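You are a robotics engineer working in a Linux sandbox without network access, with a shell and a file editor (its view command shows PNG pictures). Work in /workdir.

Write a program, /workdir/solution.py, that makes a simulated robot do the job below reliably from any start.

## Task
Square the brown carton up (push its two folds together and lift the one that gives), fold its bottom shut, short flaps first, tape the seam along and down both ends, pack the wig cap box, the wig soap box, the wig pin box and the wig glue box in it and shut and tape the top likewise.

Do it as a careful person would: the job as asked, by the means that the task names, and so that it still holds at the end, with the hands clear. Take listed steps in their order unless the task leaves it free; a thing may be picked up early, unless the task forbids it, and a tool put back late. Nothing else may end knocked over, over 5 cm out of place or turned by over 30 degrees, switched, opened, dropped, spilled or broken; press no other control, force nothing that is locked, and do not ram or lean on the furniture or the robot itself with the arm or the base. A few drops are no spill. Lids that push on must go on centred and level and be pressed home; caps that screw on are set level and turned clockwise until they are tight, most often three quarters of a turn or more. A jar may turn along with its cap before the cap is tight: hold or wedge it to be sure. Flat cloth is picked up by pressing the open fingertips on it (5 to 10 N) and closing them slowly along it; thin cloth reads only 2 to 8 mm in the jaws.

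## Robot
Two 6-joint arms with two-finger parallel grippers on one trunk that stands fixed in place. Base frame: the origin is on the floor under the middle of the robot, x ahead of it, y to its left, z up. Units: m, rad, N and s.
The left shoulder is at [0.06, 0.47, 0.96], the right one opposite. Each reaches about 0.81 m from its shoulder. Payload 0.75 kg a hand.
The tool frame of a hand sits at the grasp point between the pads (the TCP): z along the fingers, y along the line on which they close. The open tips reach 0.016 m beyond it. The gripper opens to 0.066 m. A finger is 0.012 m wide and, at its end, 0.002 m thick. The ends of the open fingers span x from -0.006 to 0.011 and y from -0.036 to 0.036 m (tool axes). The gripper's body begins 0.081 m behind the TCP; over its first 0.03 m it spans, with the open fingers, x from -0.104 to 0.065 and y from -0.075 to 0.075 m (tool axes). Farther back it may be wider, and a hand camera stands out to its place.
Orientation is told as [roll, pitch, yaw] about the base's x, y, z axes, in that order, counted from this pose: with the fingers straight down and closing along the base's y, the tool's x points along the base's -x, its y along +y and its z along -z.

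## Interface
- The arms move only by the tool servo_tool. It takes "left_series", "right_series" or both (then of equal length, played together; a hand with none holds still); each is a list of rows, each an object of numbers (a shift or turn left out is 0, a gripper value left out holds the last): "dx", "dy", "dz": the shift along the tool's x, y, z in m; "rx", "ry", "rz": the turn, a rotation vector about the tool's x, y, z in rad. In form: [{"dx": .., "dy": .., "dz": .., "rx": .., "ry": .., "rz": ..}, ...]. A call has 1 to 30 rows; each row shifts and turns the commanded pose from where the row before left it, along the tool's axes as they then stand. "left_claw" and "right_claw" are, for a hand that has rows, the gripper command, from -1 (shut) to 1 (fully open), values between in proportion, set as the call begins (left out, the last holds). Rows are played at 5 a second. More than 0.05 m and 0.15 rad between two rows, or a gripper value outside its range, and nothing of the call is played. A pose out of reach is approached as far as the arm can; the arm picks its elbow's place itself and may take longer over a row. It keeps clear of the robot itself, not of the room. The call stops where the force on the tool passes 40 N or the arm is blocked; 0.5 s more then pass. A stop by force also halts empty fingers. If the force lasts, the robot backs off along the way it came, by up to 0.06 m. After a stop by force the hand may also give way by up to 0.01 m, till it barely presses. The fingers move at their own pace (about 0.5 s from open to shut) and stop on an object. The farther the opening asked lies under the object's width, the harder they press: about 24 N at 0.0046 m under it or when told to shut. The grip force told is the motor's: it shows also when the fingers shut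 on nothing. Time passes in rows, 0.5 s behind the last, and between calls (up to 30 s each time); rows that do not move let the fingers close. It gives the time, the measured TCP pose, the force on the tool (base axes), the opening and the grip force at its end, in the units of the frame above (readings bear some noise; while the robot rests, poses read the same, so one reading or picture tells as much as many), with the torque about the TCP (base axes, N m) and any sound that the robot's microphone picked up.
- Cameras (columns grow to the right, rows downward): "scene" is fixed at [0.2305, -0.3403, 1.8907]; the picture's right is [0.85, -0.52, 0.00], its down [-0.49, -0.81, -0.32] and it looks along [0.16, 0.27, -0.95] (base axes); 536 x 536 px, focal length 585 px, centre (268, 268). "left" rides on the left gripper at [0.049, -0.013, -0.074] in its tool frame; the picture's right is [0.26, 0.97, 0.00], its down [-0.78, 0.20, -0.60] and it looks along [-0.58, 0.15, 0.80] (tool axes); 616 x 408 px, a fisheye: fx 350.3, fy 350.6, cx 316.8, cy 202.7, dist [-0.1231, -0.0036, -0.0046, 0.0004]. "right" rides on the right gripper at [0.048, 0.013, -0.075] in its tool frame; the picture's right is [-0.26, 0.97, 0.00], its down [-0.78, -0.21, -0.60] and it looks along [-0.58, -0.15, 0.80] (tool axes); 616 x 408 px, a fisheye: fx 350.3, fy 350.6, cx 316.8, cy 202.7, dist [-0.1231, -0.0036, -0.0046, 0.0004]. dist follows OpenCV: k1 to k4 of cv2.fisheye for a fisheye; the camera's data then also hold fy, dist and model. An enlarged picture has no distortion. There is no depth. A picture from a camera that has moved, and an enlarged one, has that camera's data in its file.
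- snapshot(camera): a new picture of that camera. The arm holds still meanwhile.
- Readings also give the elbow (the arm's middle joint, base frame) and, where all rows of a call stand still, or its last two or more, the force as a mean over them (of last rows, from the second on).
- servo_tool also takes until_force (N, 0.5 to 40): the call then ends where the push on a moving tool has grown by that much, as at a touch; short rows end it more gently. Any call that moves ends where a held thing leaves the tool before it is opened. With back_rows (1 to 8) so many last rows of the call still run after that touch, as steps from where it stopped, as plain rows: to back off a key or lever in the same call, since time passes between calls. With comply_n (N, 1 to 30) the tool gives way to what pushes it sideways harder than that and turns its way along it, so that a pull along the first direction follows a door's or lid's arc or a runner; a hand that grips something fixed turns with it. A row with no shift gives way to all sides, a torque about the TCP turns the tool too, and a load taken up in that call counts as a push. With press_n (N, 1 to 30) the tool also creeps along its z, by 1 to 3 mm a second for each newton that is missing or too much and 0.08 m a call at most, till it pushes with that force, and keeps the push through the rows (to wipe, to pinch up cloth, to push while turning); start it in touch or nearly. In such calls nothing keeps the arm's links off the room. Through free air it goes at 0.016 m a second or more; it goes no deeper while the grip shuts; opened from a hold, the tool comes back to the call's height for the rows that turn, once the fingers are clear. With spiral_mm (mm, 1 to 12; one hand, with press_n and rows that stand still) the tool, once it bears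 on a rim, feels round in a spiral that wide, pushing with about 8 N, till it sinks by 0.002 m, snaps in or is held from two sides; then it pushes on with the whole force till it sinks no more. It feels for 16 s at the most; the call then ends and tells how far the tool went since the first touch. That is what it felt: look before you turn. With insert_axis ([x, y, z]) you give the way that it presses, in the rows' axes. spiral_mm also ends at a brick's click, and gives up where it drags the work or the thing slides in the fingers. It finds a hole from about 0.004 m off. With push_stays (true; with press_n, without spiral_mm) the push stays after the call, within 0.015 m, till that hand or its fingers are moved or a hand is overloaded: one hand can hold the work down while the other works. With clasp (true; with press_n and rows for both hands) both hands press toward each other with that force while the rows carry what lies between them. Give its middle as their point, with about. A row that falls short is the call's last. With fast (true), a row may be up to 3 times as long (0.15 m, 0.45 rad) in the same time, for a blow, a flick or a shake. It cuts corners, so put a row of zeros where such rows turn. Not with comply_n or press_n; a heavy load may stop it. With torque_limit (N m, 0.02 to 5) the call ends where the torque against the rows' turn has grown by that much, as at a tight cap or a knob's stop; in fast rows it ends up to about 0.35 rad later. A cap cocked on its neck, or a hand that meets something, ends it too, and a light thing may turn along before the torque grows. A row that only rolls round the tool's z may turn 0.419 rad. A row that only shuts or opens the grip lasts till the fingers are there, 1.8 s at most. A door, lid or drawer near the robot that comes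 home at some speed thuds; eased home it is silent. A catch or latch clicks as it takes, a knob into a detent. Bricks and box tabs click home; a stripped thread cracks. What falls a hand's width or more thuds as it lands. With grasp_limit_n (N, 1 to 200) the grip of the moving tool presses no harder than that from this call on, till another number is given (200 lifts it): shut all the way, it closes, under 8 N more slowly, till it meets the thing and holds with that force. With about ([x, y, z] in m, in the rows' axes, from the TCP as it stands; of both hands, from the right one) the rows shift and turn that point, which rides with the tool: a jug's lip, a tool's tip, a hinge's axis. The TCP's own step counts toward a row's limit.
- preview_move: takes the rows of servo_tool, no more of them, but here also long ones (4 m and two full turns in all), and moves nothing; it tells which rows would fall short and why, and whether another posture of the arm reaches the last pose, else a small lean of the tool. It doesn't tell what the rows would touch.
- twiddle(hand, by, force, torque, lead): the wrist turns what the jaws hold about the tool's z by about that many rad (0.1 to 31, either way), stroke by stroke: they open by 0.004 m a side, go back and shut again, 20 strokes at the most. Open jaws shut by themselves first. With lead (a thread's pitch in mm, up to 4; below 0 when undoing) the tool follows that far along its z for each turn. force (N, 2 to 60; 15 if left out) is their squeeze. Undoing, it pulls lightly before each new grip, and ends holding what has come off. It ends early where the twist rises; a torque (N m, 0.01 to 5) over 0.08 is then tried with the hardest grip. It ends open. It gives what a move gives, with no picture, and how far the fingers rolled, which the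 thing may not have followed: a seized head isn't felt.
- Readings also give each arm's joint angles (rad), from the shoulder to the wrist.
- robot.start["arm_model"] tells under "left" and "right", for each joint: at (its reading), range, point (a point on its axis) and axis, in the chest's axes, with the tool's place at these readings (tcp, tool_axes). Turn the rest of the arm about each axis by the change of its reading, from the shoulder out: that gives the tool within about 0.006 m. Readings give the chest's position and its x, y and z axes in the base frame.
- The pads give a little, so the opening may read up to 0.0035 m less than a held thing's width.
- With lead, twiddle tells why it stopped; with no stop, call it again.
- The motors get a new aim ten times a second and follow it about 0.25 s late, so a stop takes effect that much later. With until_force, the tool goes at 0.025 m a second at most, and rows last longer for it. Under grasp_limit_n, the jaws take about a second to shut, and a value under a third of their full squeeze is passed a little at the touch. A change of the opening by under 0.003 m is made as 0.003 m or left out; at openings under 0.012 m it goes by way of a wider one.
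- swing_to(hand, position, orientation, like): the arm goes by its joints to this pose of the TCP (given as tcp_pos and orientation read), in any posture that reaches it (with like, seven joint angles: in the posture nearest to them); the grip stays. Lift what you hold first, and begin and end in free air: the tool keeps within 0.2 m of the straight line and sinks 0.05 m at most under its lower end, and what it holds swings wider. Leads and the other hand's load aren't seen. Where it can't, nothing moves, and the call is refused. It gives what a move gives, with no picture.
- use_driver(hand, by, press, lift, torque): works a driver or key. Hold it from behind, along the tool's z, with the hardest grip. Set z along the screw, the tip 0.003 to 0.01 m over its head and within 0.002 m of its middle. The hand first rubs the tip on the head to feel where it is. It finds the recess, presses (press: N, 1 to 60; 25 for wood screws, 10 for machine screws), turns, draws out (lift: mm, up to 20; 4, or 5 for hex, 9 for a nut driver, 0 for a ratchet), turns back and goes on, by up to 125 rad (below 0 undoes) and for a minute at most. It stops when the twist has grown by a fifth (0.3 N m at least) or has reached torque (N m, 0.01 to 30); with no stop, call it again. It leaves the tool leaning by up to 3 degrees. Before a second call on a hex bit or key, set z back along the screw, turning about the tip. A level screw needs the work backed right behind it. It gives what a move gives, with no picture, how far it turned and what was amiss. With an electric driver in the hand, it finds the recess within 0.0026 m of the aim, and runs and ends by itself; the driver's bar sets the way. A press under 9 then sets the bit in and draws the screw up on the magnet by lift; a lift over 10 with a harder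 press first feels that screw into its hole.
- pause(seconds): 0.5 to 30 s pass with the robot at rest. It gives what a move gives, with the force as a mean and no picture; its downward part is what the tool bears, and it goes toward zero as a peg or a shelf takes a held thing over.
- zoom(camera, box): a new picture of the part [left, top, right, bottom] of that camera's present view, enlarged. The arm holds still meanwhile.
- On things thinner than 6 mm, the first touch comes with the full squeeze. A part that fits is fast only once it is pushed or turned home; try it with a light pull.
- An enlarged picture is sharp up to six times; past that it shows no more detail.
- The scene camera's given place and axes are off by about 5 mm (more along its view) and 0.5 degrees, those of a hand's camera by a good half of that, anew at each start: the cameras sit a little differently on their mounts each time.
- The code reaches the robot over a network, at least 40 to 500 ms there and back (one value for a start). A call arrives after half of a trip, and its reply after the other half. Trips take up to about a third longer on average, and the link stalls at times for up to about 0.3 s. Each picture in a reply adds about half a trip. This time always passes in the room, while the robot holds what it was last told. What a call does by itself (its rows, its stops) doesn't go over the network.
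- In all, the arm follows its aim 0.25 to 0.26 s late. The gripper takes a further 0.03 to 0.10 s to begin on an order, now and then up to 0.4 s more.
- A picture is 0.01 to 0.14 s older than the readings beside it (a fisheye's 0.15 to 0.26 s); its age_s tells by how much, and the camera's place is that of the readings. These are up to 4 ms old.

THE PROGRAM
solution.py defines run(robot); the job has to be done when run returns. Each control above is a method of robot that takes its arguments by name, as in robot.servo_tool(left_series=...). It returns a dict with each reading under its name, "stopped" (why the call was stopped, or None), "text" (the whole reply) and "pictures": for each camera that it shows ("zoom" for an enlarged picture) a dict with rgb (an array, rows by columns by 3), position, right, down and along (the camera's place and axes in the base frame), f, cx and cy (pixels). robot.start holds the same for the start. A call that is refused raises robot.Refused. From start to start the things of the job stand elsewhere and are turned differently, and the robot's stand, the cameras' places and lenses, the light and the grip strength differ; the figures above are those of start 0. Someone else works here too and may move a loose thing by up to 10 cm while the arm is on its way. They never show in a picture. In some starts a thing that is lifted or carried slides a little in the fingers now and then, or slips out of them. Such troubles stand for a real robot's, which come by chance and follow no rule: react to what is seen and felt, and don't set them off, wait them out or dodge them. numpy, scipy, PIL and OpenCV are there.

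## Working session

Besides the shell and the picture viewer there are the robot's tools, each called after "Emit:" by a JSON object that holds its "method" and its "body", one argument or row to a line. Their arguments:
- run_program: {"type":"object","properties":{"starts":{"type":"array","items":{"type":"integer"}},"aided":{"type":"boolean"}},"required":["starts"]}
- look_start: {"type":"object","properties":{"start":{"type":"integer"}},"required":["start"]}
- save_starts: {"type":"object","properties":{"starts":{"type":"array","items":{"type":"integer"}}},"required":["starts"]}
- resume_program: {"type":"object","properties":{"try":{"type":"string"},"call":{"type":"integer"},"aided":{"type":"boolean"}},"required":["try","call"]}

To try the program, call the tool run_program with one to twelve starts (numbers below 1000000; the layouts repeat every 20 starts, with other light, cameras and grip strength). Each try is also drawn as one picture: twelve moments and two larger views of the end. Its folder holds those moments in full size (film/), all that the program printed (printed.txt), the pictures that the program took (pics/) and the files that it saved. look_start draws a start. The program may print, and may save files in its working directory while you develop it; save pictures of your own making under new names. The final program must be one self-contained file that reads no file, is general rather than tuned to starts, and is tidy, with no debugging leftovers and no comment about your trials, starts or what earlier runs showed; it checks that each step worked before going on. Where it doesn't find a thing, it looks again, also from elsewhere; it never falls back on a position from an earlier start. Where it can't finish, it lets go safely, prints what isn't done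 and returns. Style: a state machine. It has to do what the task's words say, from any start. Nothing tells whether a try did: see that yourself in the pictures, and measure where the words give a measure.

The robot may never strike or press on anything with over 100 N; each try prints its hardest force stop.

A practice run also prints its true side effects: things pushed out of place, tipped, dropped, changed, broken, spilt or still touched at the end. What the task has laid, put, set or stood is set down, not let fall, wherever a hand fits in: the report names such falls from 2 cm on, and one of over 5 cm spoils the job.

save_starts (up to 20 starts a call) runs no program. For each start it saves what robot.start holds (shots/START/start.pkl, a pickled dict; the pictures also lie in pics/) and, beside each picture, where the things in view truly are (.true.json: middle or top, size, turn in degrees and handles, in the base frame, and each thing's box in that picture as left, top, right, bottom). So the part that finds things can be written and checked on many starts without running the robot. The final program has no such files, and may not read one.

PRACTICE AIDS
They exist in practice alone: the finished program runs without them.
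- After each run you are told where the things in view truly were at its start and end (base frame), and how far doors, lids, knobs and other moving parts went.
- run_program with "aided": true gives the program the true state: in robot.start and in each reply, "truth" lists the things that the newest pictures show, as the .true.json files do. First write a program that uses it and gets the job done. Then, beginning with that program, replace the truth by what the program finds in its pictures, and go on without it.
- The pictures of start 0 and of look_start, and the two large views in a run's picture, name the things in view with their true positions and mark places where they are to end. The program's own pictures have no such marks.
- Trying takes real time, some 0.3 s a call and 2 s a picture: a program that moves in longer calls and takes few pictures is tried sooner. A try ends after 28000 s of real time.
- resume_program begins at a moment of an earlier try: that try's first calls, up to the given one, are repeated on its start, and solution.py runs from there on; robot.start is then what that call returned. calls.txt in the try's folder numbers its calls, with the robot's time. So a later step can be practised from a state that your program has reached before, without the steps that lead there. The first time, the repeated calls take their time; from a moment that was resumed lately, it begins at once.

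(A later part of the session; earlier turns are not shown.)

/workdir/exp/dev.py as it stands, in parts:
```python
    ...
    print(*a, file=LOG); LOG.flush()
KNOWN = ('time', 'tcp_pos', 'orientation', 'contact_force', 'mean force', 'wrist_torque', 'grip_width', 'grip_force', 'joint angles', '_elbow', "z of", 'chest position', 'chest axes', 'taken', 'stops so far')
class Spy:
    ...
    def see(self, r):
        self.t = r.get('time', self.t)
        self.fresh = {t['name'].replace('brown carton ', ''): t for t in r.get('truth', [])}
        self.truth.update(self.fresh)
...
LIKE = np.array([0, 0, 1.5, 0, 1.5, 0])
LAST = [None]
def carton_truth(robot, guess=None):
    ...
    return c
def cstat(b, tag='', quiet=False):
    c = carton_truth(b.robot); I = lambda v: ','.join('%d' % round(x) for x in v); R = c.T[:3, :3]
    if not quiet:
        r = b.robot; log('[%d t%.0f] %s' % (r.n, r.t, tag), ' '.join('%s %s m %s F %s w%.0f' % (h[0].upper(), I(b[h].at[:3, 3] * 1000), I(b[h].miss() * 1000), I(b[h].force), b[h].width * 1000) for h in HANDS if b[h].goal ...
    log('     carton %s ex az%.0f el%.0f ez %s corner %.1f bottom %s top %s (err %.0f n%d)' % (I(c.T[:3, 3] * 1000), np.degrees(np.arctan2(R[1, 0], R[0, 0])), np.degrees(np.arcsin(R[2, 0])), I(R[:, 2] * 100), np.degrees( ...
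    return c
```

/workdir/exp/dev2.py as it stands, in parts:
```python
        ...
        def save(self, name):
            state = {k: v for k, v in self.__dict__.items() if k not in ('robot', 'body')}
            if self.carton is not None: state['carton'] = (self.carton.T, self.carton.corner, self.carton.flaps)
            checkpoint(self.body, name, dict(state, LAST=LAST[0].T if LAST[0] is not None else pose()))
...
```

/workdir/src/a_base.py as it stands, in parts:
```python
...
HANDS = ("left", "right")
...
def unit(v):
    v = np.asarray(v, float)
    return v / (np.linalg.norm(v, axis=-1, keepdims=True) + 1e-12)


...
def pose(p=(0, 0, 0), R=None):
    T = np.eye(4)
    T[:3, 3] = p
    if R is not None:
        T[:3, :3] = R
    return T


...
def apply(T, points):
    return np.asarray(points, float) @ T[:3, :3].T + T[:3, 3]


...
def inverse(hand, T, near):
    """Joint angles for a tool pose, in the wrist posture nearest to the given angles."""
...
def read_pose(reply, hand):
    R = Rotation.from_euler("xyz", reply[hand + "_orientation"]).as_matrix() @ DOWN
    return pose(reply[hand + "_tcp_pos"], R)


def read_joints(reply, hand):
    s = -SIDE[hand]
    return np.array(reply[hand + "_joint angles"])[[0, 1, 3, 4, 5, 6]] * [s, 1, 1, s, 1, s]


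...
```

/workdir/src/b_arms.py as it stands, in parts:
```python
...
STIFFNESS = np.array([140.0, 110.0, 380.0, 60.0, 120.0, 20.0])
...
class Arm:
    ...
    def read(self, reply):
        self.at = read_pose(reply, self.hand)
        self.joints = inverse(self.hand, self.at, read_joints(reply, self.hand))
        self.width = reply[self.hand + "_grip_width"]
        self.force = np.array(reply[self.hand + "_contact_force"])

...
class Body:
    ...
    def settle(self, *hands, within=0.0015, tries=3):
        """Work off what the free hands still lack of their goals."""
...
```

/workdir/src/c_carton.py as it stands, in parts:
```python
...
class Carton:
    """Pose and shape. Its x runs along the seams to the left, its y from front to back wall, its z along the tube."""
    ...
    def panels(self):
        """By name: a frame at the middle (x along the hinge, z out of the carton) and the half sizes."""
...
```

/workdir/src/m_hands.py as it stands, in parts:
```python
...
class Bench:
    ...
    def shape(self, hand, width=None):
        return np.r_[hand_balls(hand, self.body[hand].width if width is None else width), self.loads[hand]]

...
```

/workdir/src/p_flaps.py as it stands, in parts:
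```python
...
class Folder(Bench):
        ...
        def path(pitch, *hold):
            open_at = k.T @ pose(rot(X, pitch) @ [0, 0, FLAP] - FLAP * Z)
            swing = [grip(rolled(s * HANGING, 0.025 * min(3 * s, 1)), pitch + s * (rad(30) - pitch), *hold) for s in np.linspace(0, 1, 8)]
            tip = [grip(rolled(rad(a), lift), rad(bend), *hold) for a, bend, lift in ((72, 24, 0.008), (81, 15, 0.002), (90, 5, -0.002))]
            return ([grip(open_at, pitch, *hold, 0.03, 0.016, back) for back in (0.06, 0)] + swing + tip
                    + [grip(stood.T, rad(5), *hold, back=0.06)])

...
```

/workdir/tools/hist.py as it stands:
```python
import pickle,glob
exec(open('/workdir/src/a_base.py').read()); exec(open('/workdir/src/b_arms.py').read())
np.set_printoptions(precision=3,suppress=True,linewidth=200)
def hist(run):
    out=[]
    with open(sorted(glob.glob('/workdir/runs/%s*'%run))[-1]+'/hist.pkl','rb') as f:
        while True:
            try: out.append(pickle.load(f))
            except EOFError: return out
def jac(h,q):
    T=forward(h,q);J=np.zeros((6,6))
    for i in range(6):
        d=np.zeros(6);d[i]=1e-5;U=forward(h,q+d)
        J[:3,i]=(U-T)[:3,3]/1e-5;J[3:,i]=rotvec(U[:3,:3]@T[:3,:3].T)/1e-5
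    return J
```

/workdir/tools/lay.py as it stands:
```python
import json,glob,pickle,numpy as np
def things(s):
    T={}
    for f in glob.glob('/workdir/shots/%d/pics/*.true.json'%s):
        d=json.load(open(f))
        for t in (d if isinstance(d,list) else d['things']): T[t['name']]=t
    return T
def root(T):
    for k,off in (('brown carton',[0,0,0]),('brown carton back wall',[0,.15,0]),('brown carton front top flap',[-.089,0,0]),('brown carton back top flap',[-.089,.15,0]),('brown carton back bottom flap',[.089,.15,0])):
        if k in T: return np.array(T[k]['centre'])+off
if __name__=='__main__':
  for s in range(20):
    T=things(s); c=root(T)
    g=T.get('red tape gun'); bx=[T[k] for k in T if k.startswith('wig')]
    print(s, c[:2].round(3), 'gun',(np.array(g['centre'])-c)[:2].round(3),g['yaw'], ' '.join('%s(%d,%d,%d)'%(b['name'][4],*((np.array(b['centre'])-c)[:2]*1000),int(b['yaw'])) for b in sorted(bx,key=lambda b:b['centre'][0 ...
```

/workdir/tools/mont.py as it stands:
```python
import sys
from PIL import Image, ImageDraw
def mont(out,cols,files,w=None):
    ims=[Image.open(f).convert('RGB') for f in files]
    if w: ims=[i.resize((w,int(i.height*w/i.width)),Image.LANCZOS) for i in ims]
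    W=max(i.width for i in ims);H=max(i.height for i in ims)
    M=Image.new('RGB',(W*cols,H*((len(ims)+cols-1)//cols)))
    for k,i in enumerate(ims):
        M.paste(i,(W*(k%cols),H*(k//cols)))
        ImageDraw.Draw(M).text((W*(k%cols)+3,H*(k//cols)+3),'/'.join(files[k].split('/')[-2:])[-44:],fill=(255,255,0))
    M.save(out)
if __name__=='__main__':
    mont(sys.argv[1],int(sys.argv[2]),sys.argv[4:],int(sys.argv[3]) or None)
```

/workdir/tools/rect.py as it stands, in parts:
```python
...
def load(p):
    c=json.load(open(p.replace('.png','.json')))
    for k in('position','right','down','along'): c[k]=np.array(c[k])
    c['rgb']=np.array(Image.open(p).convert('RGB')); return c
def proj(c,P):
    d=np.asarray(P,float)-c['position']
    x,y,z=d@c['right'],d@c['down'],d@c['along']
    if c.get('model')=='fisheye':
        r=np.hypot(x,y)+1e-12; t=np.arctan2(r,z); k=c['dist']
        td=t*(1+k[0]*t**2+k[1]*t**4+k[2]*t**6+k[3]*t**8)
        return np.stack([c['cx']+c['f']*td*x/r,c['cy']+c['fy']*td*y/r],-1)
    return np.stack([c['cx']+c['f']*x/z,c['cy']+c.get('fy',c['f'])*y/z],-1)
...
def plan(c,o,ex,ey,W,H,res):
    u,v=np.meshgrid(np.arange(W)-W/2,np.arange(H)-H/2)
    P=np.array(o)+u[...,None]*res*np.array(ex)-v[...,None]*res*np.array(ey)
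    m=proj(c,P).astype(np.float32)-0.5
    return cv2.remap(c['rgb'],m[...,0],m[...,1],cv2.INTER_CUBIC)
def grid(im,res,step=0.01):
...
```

View /tmp/m.png

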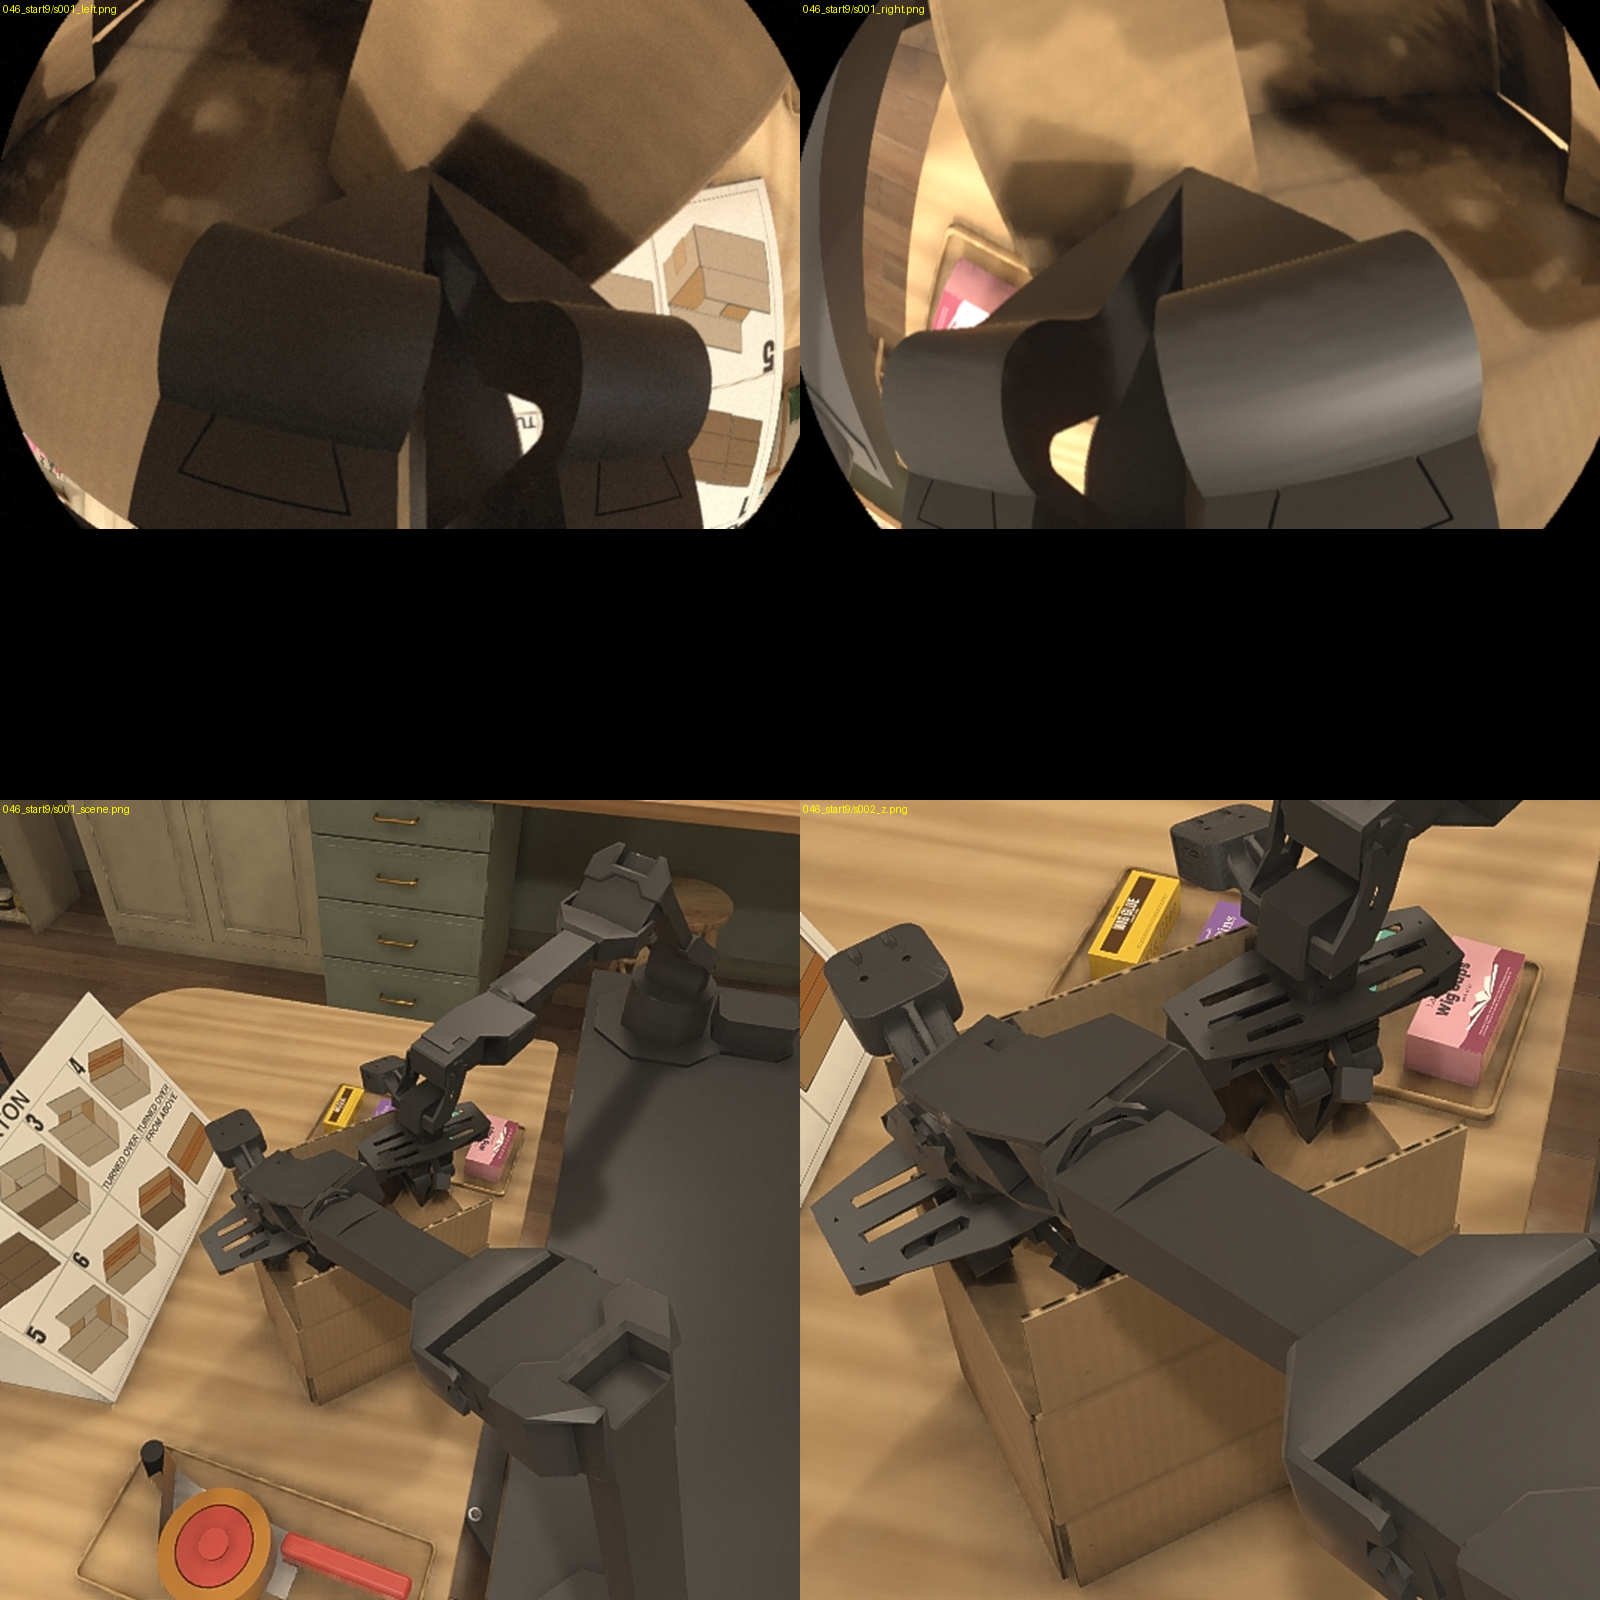

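```bash
cd /workdir; ls runs/046_start9/pics; cat > /tmp/ov.py <<'EOF'
import sys
exec(open('/workdir/tools/hist.py').read()); exec(open('/workdir/tools/rect.py').read())
exec(open('/workdir/src/c_carton.py').read())
src=open('/workdir/exp/dev.py').read()
exec(src[src.index('LAST = [None]'):src.index('def cstat')])
class R: pass
r=R(); r.truth={}
LAST[0]=Carton(pose([.398,.077,.819],np.column_stack([Y,Z,X])))
for n,k,rep,arms in hist('045'):
    r.fresh={t['name'].replace('brown carton ',''):t for t in rep.get('truth',[])}; r.truth.update(r.fresh)
    if not r.fresh or 'right_tcp_pos' not in rep: continue
    c=carton_truth(r)
    if n==58: break
out=[]
for f in sorted(glob.glob('/workdir/runs/046_start9/pics/*.png')):
    if 'scene' in f or 'zoom' in f: continue
    cam=load(f); im=cv2.resize(cam['rgb'],None,fx=1.5,fy=1.5); im=(255*(im/255.)**0.6).astype(np.uint8)
    for name,(T,h) in c.panels().items():
        if name[1]=='upper': continue
        P=apply(T,np.array([[-1,-1,1],[1,-1,1],[1,1,1],[-1,1,1],[-1,-1,1]])*h)
        P=np.concatenate([np.linspace(a,b,60) for a,b in zip(P,P[1:])])
        P=P[unit(P-cam['position'])@cam['along']>0.4]
        for u in proj(cam,P): cv2.circle(im,tuple((u*1.5).astype(int)),1,(0,255,0) if name[0] in('left','right') else (255,0,0),-1)
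    out.append(im)
Image.fromarray(np.hstack(out[:2])).save('/tmp/m.png')
EOF
python3 /tmp/ov.py
```

```text
080_left.json
080_left.png
081_right.json
081_right.png
082_scene.json
082_scene.png
083_zoom.json
083_zoom.png
```

View /tmp/m.png

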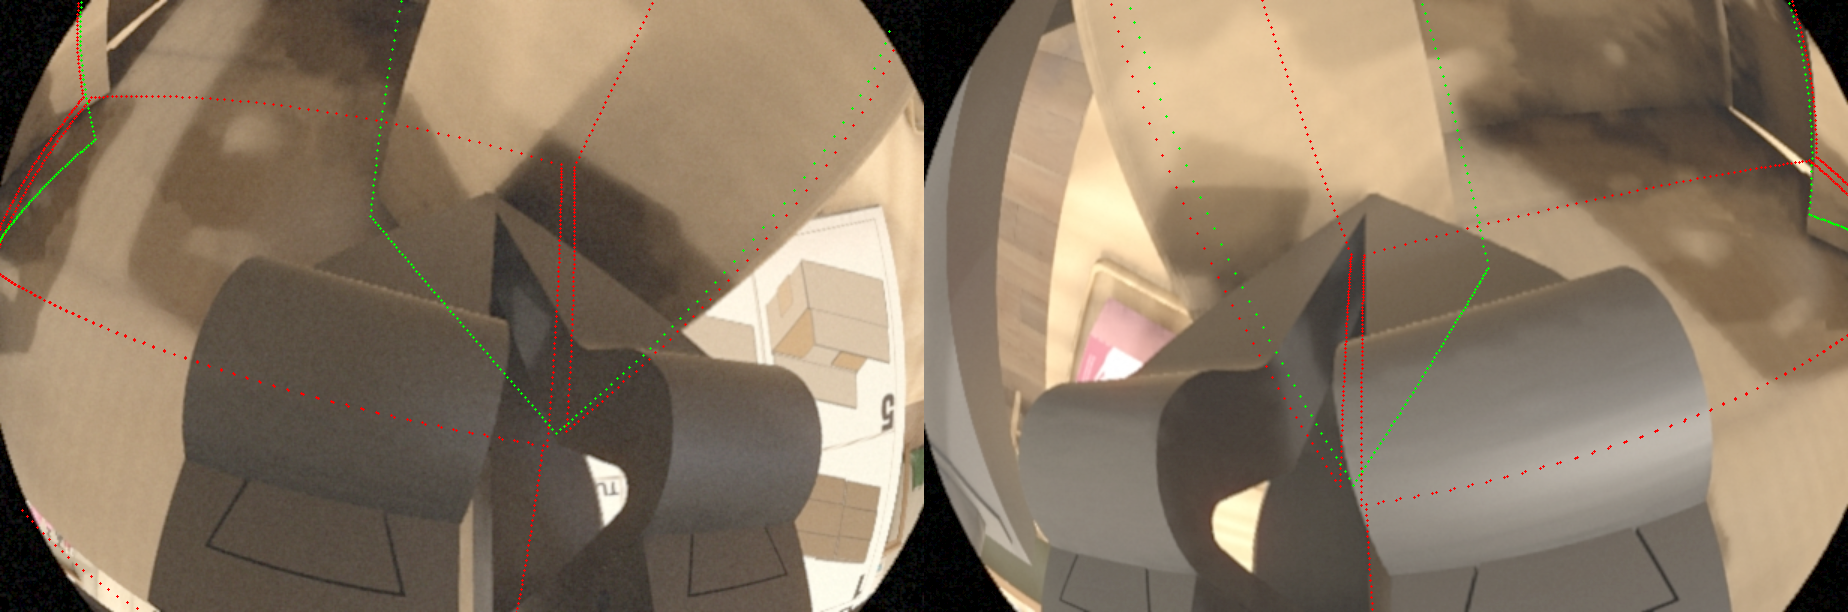

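```bash
cd /workdir; cat > /tmp/j.py <<'EOF'
import sys
exec(open('/workdir/tools/hist.py').read())
for run,ns in (('045',(57,58,59,60)),('042',(91,92,93,94))):
  for n,k,rep,arms in hist(run):
    if n in ns:
        for h in HANDS:
            a=arms[h]; q=inverse(h,read_pose(rep,h),read_joints(rep,h)); d=a['q']-q
            J=jac(h,q); F=np.linalg.lstsq(J[:3].T/STIFFNESS[:,None],d,rcond=None)[0]
            print(run,n,h,'lag',(d*1000).round(),'lead',(a['lead']*1000).round(),'F',F.round(1),'read',rep[h+'_contact_force'],rep[h+'_wrist_torque'])
EOF
python3 /tmp/j.py
```

```text
045 57 left lag [-2. -2.  4.  3. -2. -1.] lead [ -3. -22.   8.  -4.  -4.  -3.] F [-0.7  0.4  0.1] read [23.3, -8.5, 1.6] [0.21, 0.18, -0.3]
045 57 right lag [ -4.   1.  -5.   5.   1. -12.] lead [-3. 20. -8.  4.  4. -3.] F [ 0.4  0.1 -0.3] read [-7.5, -17.3, -3.9] [0.25, -0.15, 0.1]
045 58 left lag [11. 18.  4. 10. -4.  1.] lead [-3.  1.  8.  4. -4. -3.] F [ 4.   0.9 -4.2] read [1.8, -4.1, 6.8] [0.08, 0.45, -0.01]
045 58 right lag [ 3.  6.  5. -1.  6.  3.] lead [-3. 24. -8.  4.  4. -3.] F [-2.  -3.  -0.8] read [-12.6, -23.8, 0.4] [0.3, -0.28, -0.07]
045 59 left lag [11. 17.  1.  1.  0.  2.] lead [-3.  1.  8.  4. -4. -3.] F [ 2.5  0.8 -3.6] read [0.2, -2.2, 5.2] [0.04, 0.32, 0.0]
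045 59 right lag [ 4.  1. 13. -4. -1.  4.] lead [-3. 24. -8.  4.  4. -3.] F [-0.9 -1.3 -0.3] read [-7.6, -12.0, 1.3] [0.21, -0.2, -0.04]
045 60 left lag [ 0. -0. -1. -1.  4.  1.] lead [ 3. 22. -8.  4.  4. -3.] F [-1.3  0.7  0. ] read [-19.6, 8.1, -6.3] [-0.24, -0.23, 0.15]
045 60 right lag [-0.  1. -2. -3.  5.  0.] lead [  3. -21.   8.   4.   4.   3.] F [-0.4 -1.7 -0.3] read [9.3, 19.7, 3.5] [0.27, -0.23, 0.05]
042 91 left lag [  1.   2.   5.  13.   5. -11.] lead [-3. 19. -8.  4.  4. -3.] F [-0.7  3.3 -0.2] read [-9.7, 7.7, 0.0] [-0.38, -0.16, -0.01]
042 91 right lag [-1.  6. -5. -7.  8.  3.] lead [ 3. 24. -8. -4.  4.  3.] F [-0.7 -2.7 -0.6] read [-15.7, -21.7, -1.2] [0.41, -0.07, 0.06]
042 92 left lag [ 5.  1.  8.  5.  1. -5.] lead [-3. 19. -8.  4.  4. -3.] F [-0.4  2.6 -0.3] read [-8.2, 6.9, 1.9] [-0.41, -0.13, -0.03]
042 92 right lag [-3.  3.  5. -4.  2.  6.] lead [ 3. 25. -8. -4.  4.  3.] F [-0.2 -2.  -0.5] read [-9.4, -14.6, 0.0] [0.34, -0.01, 0.09]
042 93 left lag [ 5.  4.  4. -2.  6.  3.] lead [-3. 19. -8.  4.  4. -3.] F [-2.   3.2 -0.4] read [-7.9, 7.6, 1.7] [-0.44, -0.09, -0.03]
042 93 right lag [-5.  6. -2. -0.  3. -2.] lead [ 3. 25. -8. -4.  4.  3.] F [ 0.  -1.4 -0.9] read [-14.2, -23.2, 0.2] [0.42, -0.08, 0.09]
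042 94 left lag [ 5.  1.  8. -0. -0.  4.] lead [-3. 19. -8.  4.  4. -3.] F [-0.8  1.9 -0.2] read [-9.0, 8.7, 1.8] [-0.4, -0.08, -0.03]
042 94 right lag [ -5.  10. -11.  -0.  15.  -4.] lead [ 3. 25. -8. -4.  4.  3.] F [-2.7 -5.5 -0.8] read [-15.1, -23.2, 0.3] [0.39, -0.08, 0.07]
```

```bash
cd /workdir
cat /tmp/study.py 2>/dev/null; cat exp/g4.py; ls start0/pics; python3 - <<'EOF'
import json
d=json.load(open('/workdir/shots/9/pics/'+[f for f in __import__('os').listdir('/workdir/shots/9/pics') if 'scene.true' in f][0]))
for t in (d if isinstance(d,list) else d['things']):
    if 'flap' not in t['name'] and 'wall' not in t['name']: print(t)
EOF
```

```text
import glob
src=''.join(open(f).read() for f in sorted(glob.glob('/workdir/src/[a-y]_*.py')))
exec(src)
np.set_printoptions(precision=2,suppress=True,linewidth=200)
ROLLER=np.array([0.1415,-0.0505,0.003])
def hold(P,gx=-0.095): return pose([gx,-0.0175,0.0], rot(Y,rad(-P))@DOWN)
def gun(p,lean,t):
    c,s=np.cos(rad(90-lean)),np.sin(rad(90-lean)); x,y=-(c*t+s*Z),c*Z-s*t
    R=np.column_stack([x,y,np.cross(x,y)]); return pose(p-R@ROLLER,R)
def path(c,az,top,P):
    t=-np.array([np.cos(rad(az)),np.sin(rad(az)),0]); m=np.array([c[0],c[1],top]); e=0.1135+0.012
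    pts=[(-e,-0.045,0),(-e,0,0),(-0.1135,0.012,5),(-0.05,0.012,10),(0,0.012,20),(0.05,0.012,35),(0.1135,0.012,50),(e,0,52),(e,-0.05,52),(e,-0.05,35)]
    return [gun(m+s*t+z*Z,l,t)@hold(P) for s,z,l in pts]
print(hold(140)[:3,:3])
for c in ((0.33,0.1),(0.38,0.1),(0.38,0.2),(0.44,0.02),(0.44,0.1),(0.44,0.16),(0.44,0.28)):
  for top in (0.9205,0.848):
    print(c,top,end=': ')
    for az in (15,30,45,60,75):
        print(' az%d'%az,end=' ')
        for P in (90,115,130,145,160):
            T=np.array(path(c,az,top,P)); print('%3.0f'%min(strain(q) for q in postures('left',T)),end='')
    print()
def run(robot):
    b, _ = begin(robot); robot = b.robot
    t = -X; o = np.array([0.51, 0.203, 0])
    Rr = lambda y, z, e=60: tip_pose([0.49, y, z], aim([0, np.cos(rad(e)), -np.sin(rad(e))], -X))
    P = lambda s, z, beta: gun_at(o + s * t + z * Z, beta, t)
    def look(tag, s):
        shot(b, tag, o + s * t + 0.78 * Z, 0.11); robot.snapshot(camera='scene'); gstat(b, tag)
    b.move(left=P(0, 0.82, 70), right=Rr(0.03, 0.80)); robot.snapshot(camera='scene')
    b.move(0.05, right=Rr(0.03, 0.757)); b.move(rows=3, right=b['right'].goal, push=dict(right=-7 * Z))
    for beta, F in ((70, 4), (70, 14), (45, 8)):
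        b.move(0.06, left=P(0, 0.81, beta))
        b.move(0.04, left=P(0, 0.767, beta)); b.move(rows=4, left=b['left'].goal, push=dict(left=-F * Z)); gstat(b, 'F %g' % F)
        for s in (0.02, 0.05, 0.09):
            b.move(0.03, left=P(s, 0.767, beta)); gstat(b, 's %g' % s)
        b.move(0.03, left=P(0.11, 0.79, beta), push=dict(left=0 * Z)); look('lifted', 0.06)
000_left.json
000_left.png
000_right.json
000_right.png
000_scene.json
000_scene.png
{'name': 'brown carton', 'centre': [0.4, 0.165, 0.742], 'size': [0.22, 0.101, 0.004], 'yaw': -90.0, 'tilt': 0, 'foot_top_z': [0.74, 0.743], 'box': [180, 413, 238, 431]}
{'name': 'wig cap box', 'centre': [0.278, -0.202, 0.761], 'size': [0.1, 0.052, 0.034], 'yaw': -97.0, 'tilt': 0, 'foot_top_z': [0.744, 0.778]}
{'name': 'brown carton inside', 'top': [0.355, 0.165, 0.818], 'size': [0.208, 0.138], 'yaw': -90.0}
{'name': 'wig soap box', 'centre': [0.364, -0.209, 0.76], 'size': [0.085, 0.055, 0.032], 'yaw': -95.0, 'tilt': 0, 'foot_top_z': [0.744, 0.776], 'box': [287, 223, 303, 245]}
{'name': 'wig pin box', 'centre': [0.446, -0.216, 0.758], 'size': [0.075, 0.045, 0.028], 'yaw': -94.0, 'tilt': 0, 'foot_top_z': [0.744, 0.772], 'box': [250, 223, 265, 234]}
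{'name': 'wig glue box', 'centre': [0.517, -0.222, 0.759], 'size': [0.09, 0.036, 0.03], 'yaw': -92.0, 'tilt': 0, 'foot_top_z': [0.744, 0.774], 'box': [216, 202, 238, 228]}
{'name': 'order tray', 'centre': [0.398, -0.212, 0.745], 'size': [0.15, 0.32, 0.01], 'yaw': -95.0, 'tilt': 0, 'foot_top_z': [0.74, 0.75], 'box': [204, 202, 326, 264]}
{'name': 'red tape gun', 'centre': [0.401, 0.418, 0.773], 'size': [0.307, 0.125, 0.058], 'yaw': -4.0, 'tilt': 0, 'foot_top_z': [0.744, 0.802], 'handles': [[0.307, 0.408, 0.773]], 'box': [94, 428, 276, 536]}
```

```bash
cd /workdir; cat > /tmp/g.py <<'EOF'
exec(open('/workdir/tools/rect.py').read())
import sys; sys.path.insert(0,'/workdir/tools')
from lay import things
import glob
best=[]
for s in range(20):
    T=things(s); g=T.get('red tape gun')
    for f in glob.glob('/workdir/shots/%d/pics/*.png'%s):
        c=load(f); d=np.array(g['centre'])-c['position']; u=proj(c,g['centre'])
        if d@c['along']>0 and 60<u[0]<c['rgb'].shape[1]-60 and 40<u[1]<c['rgb'].shape[0]-40: best.append((np.linalg.norm(d)/c['f'],s,f))
best.sort(); print(best[:5])
out=[]
for _,s,f in best[:4]:
    g=things(s)['red tape gun']; a=np.radians(g['yaw'])
    out.append(grid(plan(load(f),g['centre'],[np.cos(a),np.sin(a),0],[-np.sin(a),np.cos(a),0],900,440,0.0004),0.0004))
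Image.fromarray(np.vstack([np.hstack(out[:2]),np.hstack(out[2:])])).save('/tmp/m.png')
EOF
python3 /tmp/g.py; ls runs/014_start0 runs/013_start0
```

```text
runs/013_start0:
calls.txt
ck_gripped.pkl
film
film.png
hist.pkl
log.txt
pics
printed.txt
s007_above.png
s010_gripped.png
s016_lifted.png
s018_lifted.png
solution.py

runs/014_start0:
calls.txt
ck_hang.pkl
film
film.png
hist.pkl
log.txt
pics
printed.txt
s012_lifted.png
s013_lifted.png
s018_hang.png
s019_hang.png
solution.pyTraceback (most recent call last):
  File "/tmp/g.py", line 9, in <module>
    c=load(f); d=np.array(g['centre'])-c['position']; u=proj(c,g['centre'])
                          ~^^^^^^^^^^
TypeError: 'NoneType' object is not subscriptable
```

View /tmp/m.png

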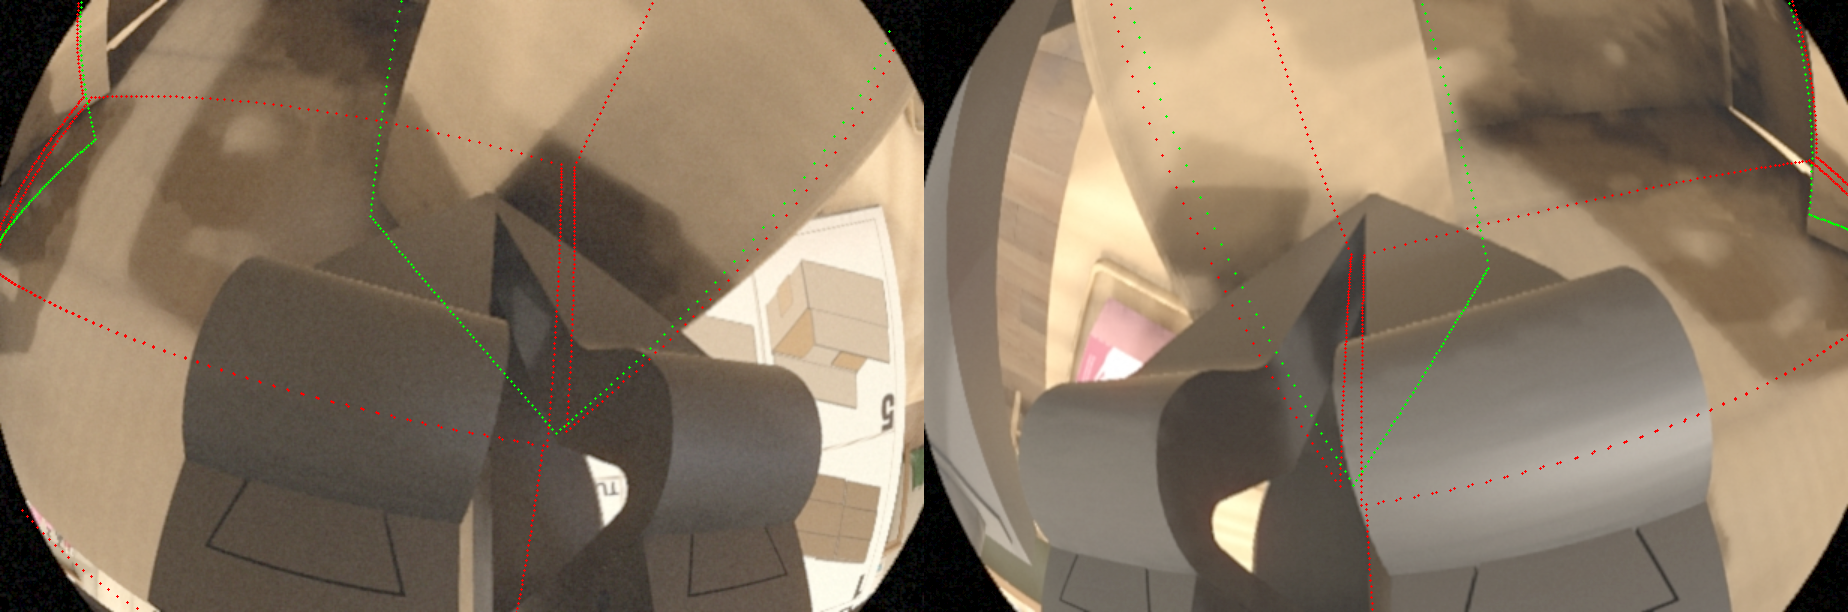

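```bash
cd /workdir; sed -i "s/    for f in glob.glob/    if g is None: continue\n    for f in glob.glob/" /tmp/g.py; python3 /tmp/g.py && python3 tools/mont.py /tmp/m2.png 3 600 runs/013_start0/s007* runs/014_start0/s013* runs/014_start0/s019* && python3 -c "
from PIL import Image
a=Image.open('/tmp/m.png');b=Image.open('/tmp/m2.png');m=Image.new('RGB',(1800,a.height+b.height));m.paste(a,(0,0));m.paste(b,(0,a.height));m.save('/tmp/m.png')"
```

```text
[(np.float64(0.000914825663862171), 6, '/workdir/shots/6/pics/000_left.png'), (np.float64(0.000978284859813664), 8, '/workdir/shots/8/pics/000_left.png'), (np.float64(0.0012392831009575035), 4, '/workdir/shots/4/pics/000_left.png'), (np.float64(0.001267168224165067), 19, '/workdir/shots/19/pics/000_left.png'), (np.float64(0.0013012250379572246), 2, '/workdir/shots/2/pics/000_left.png')]
```

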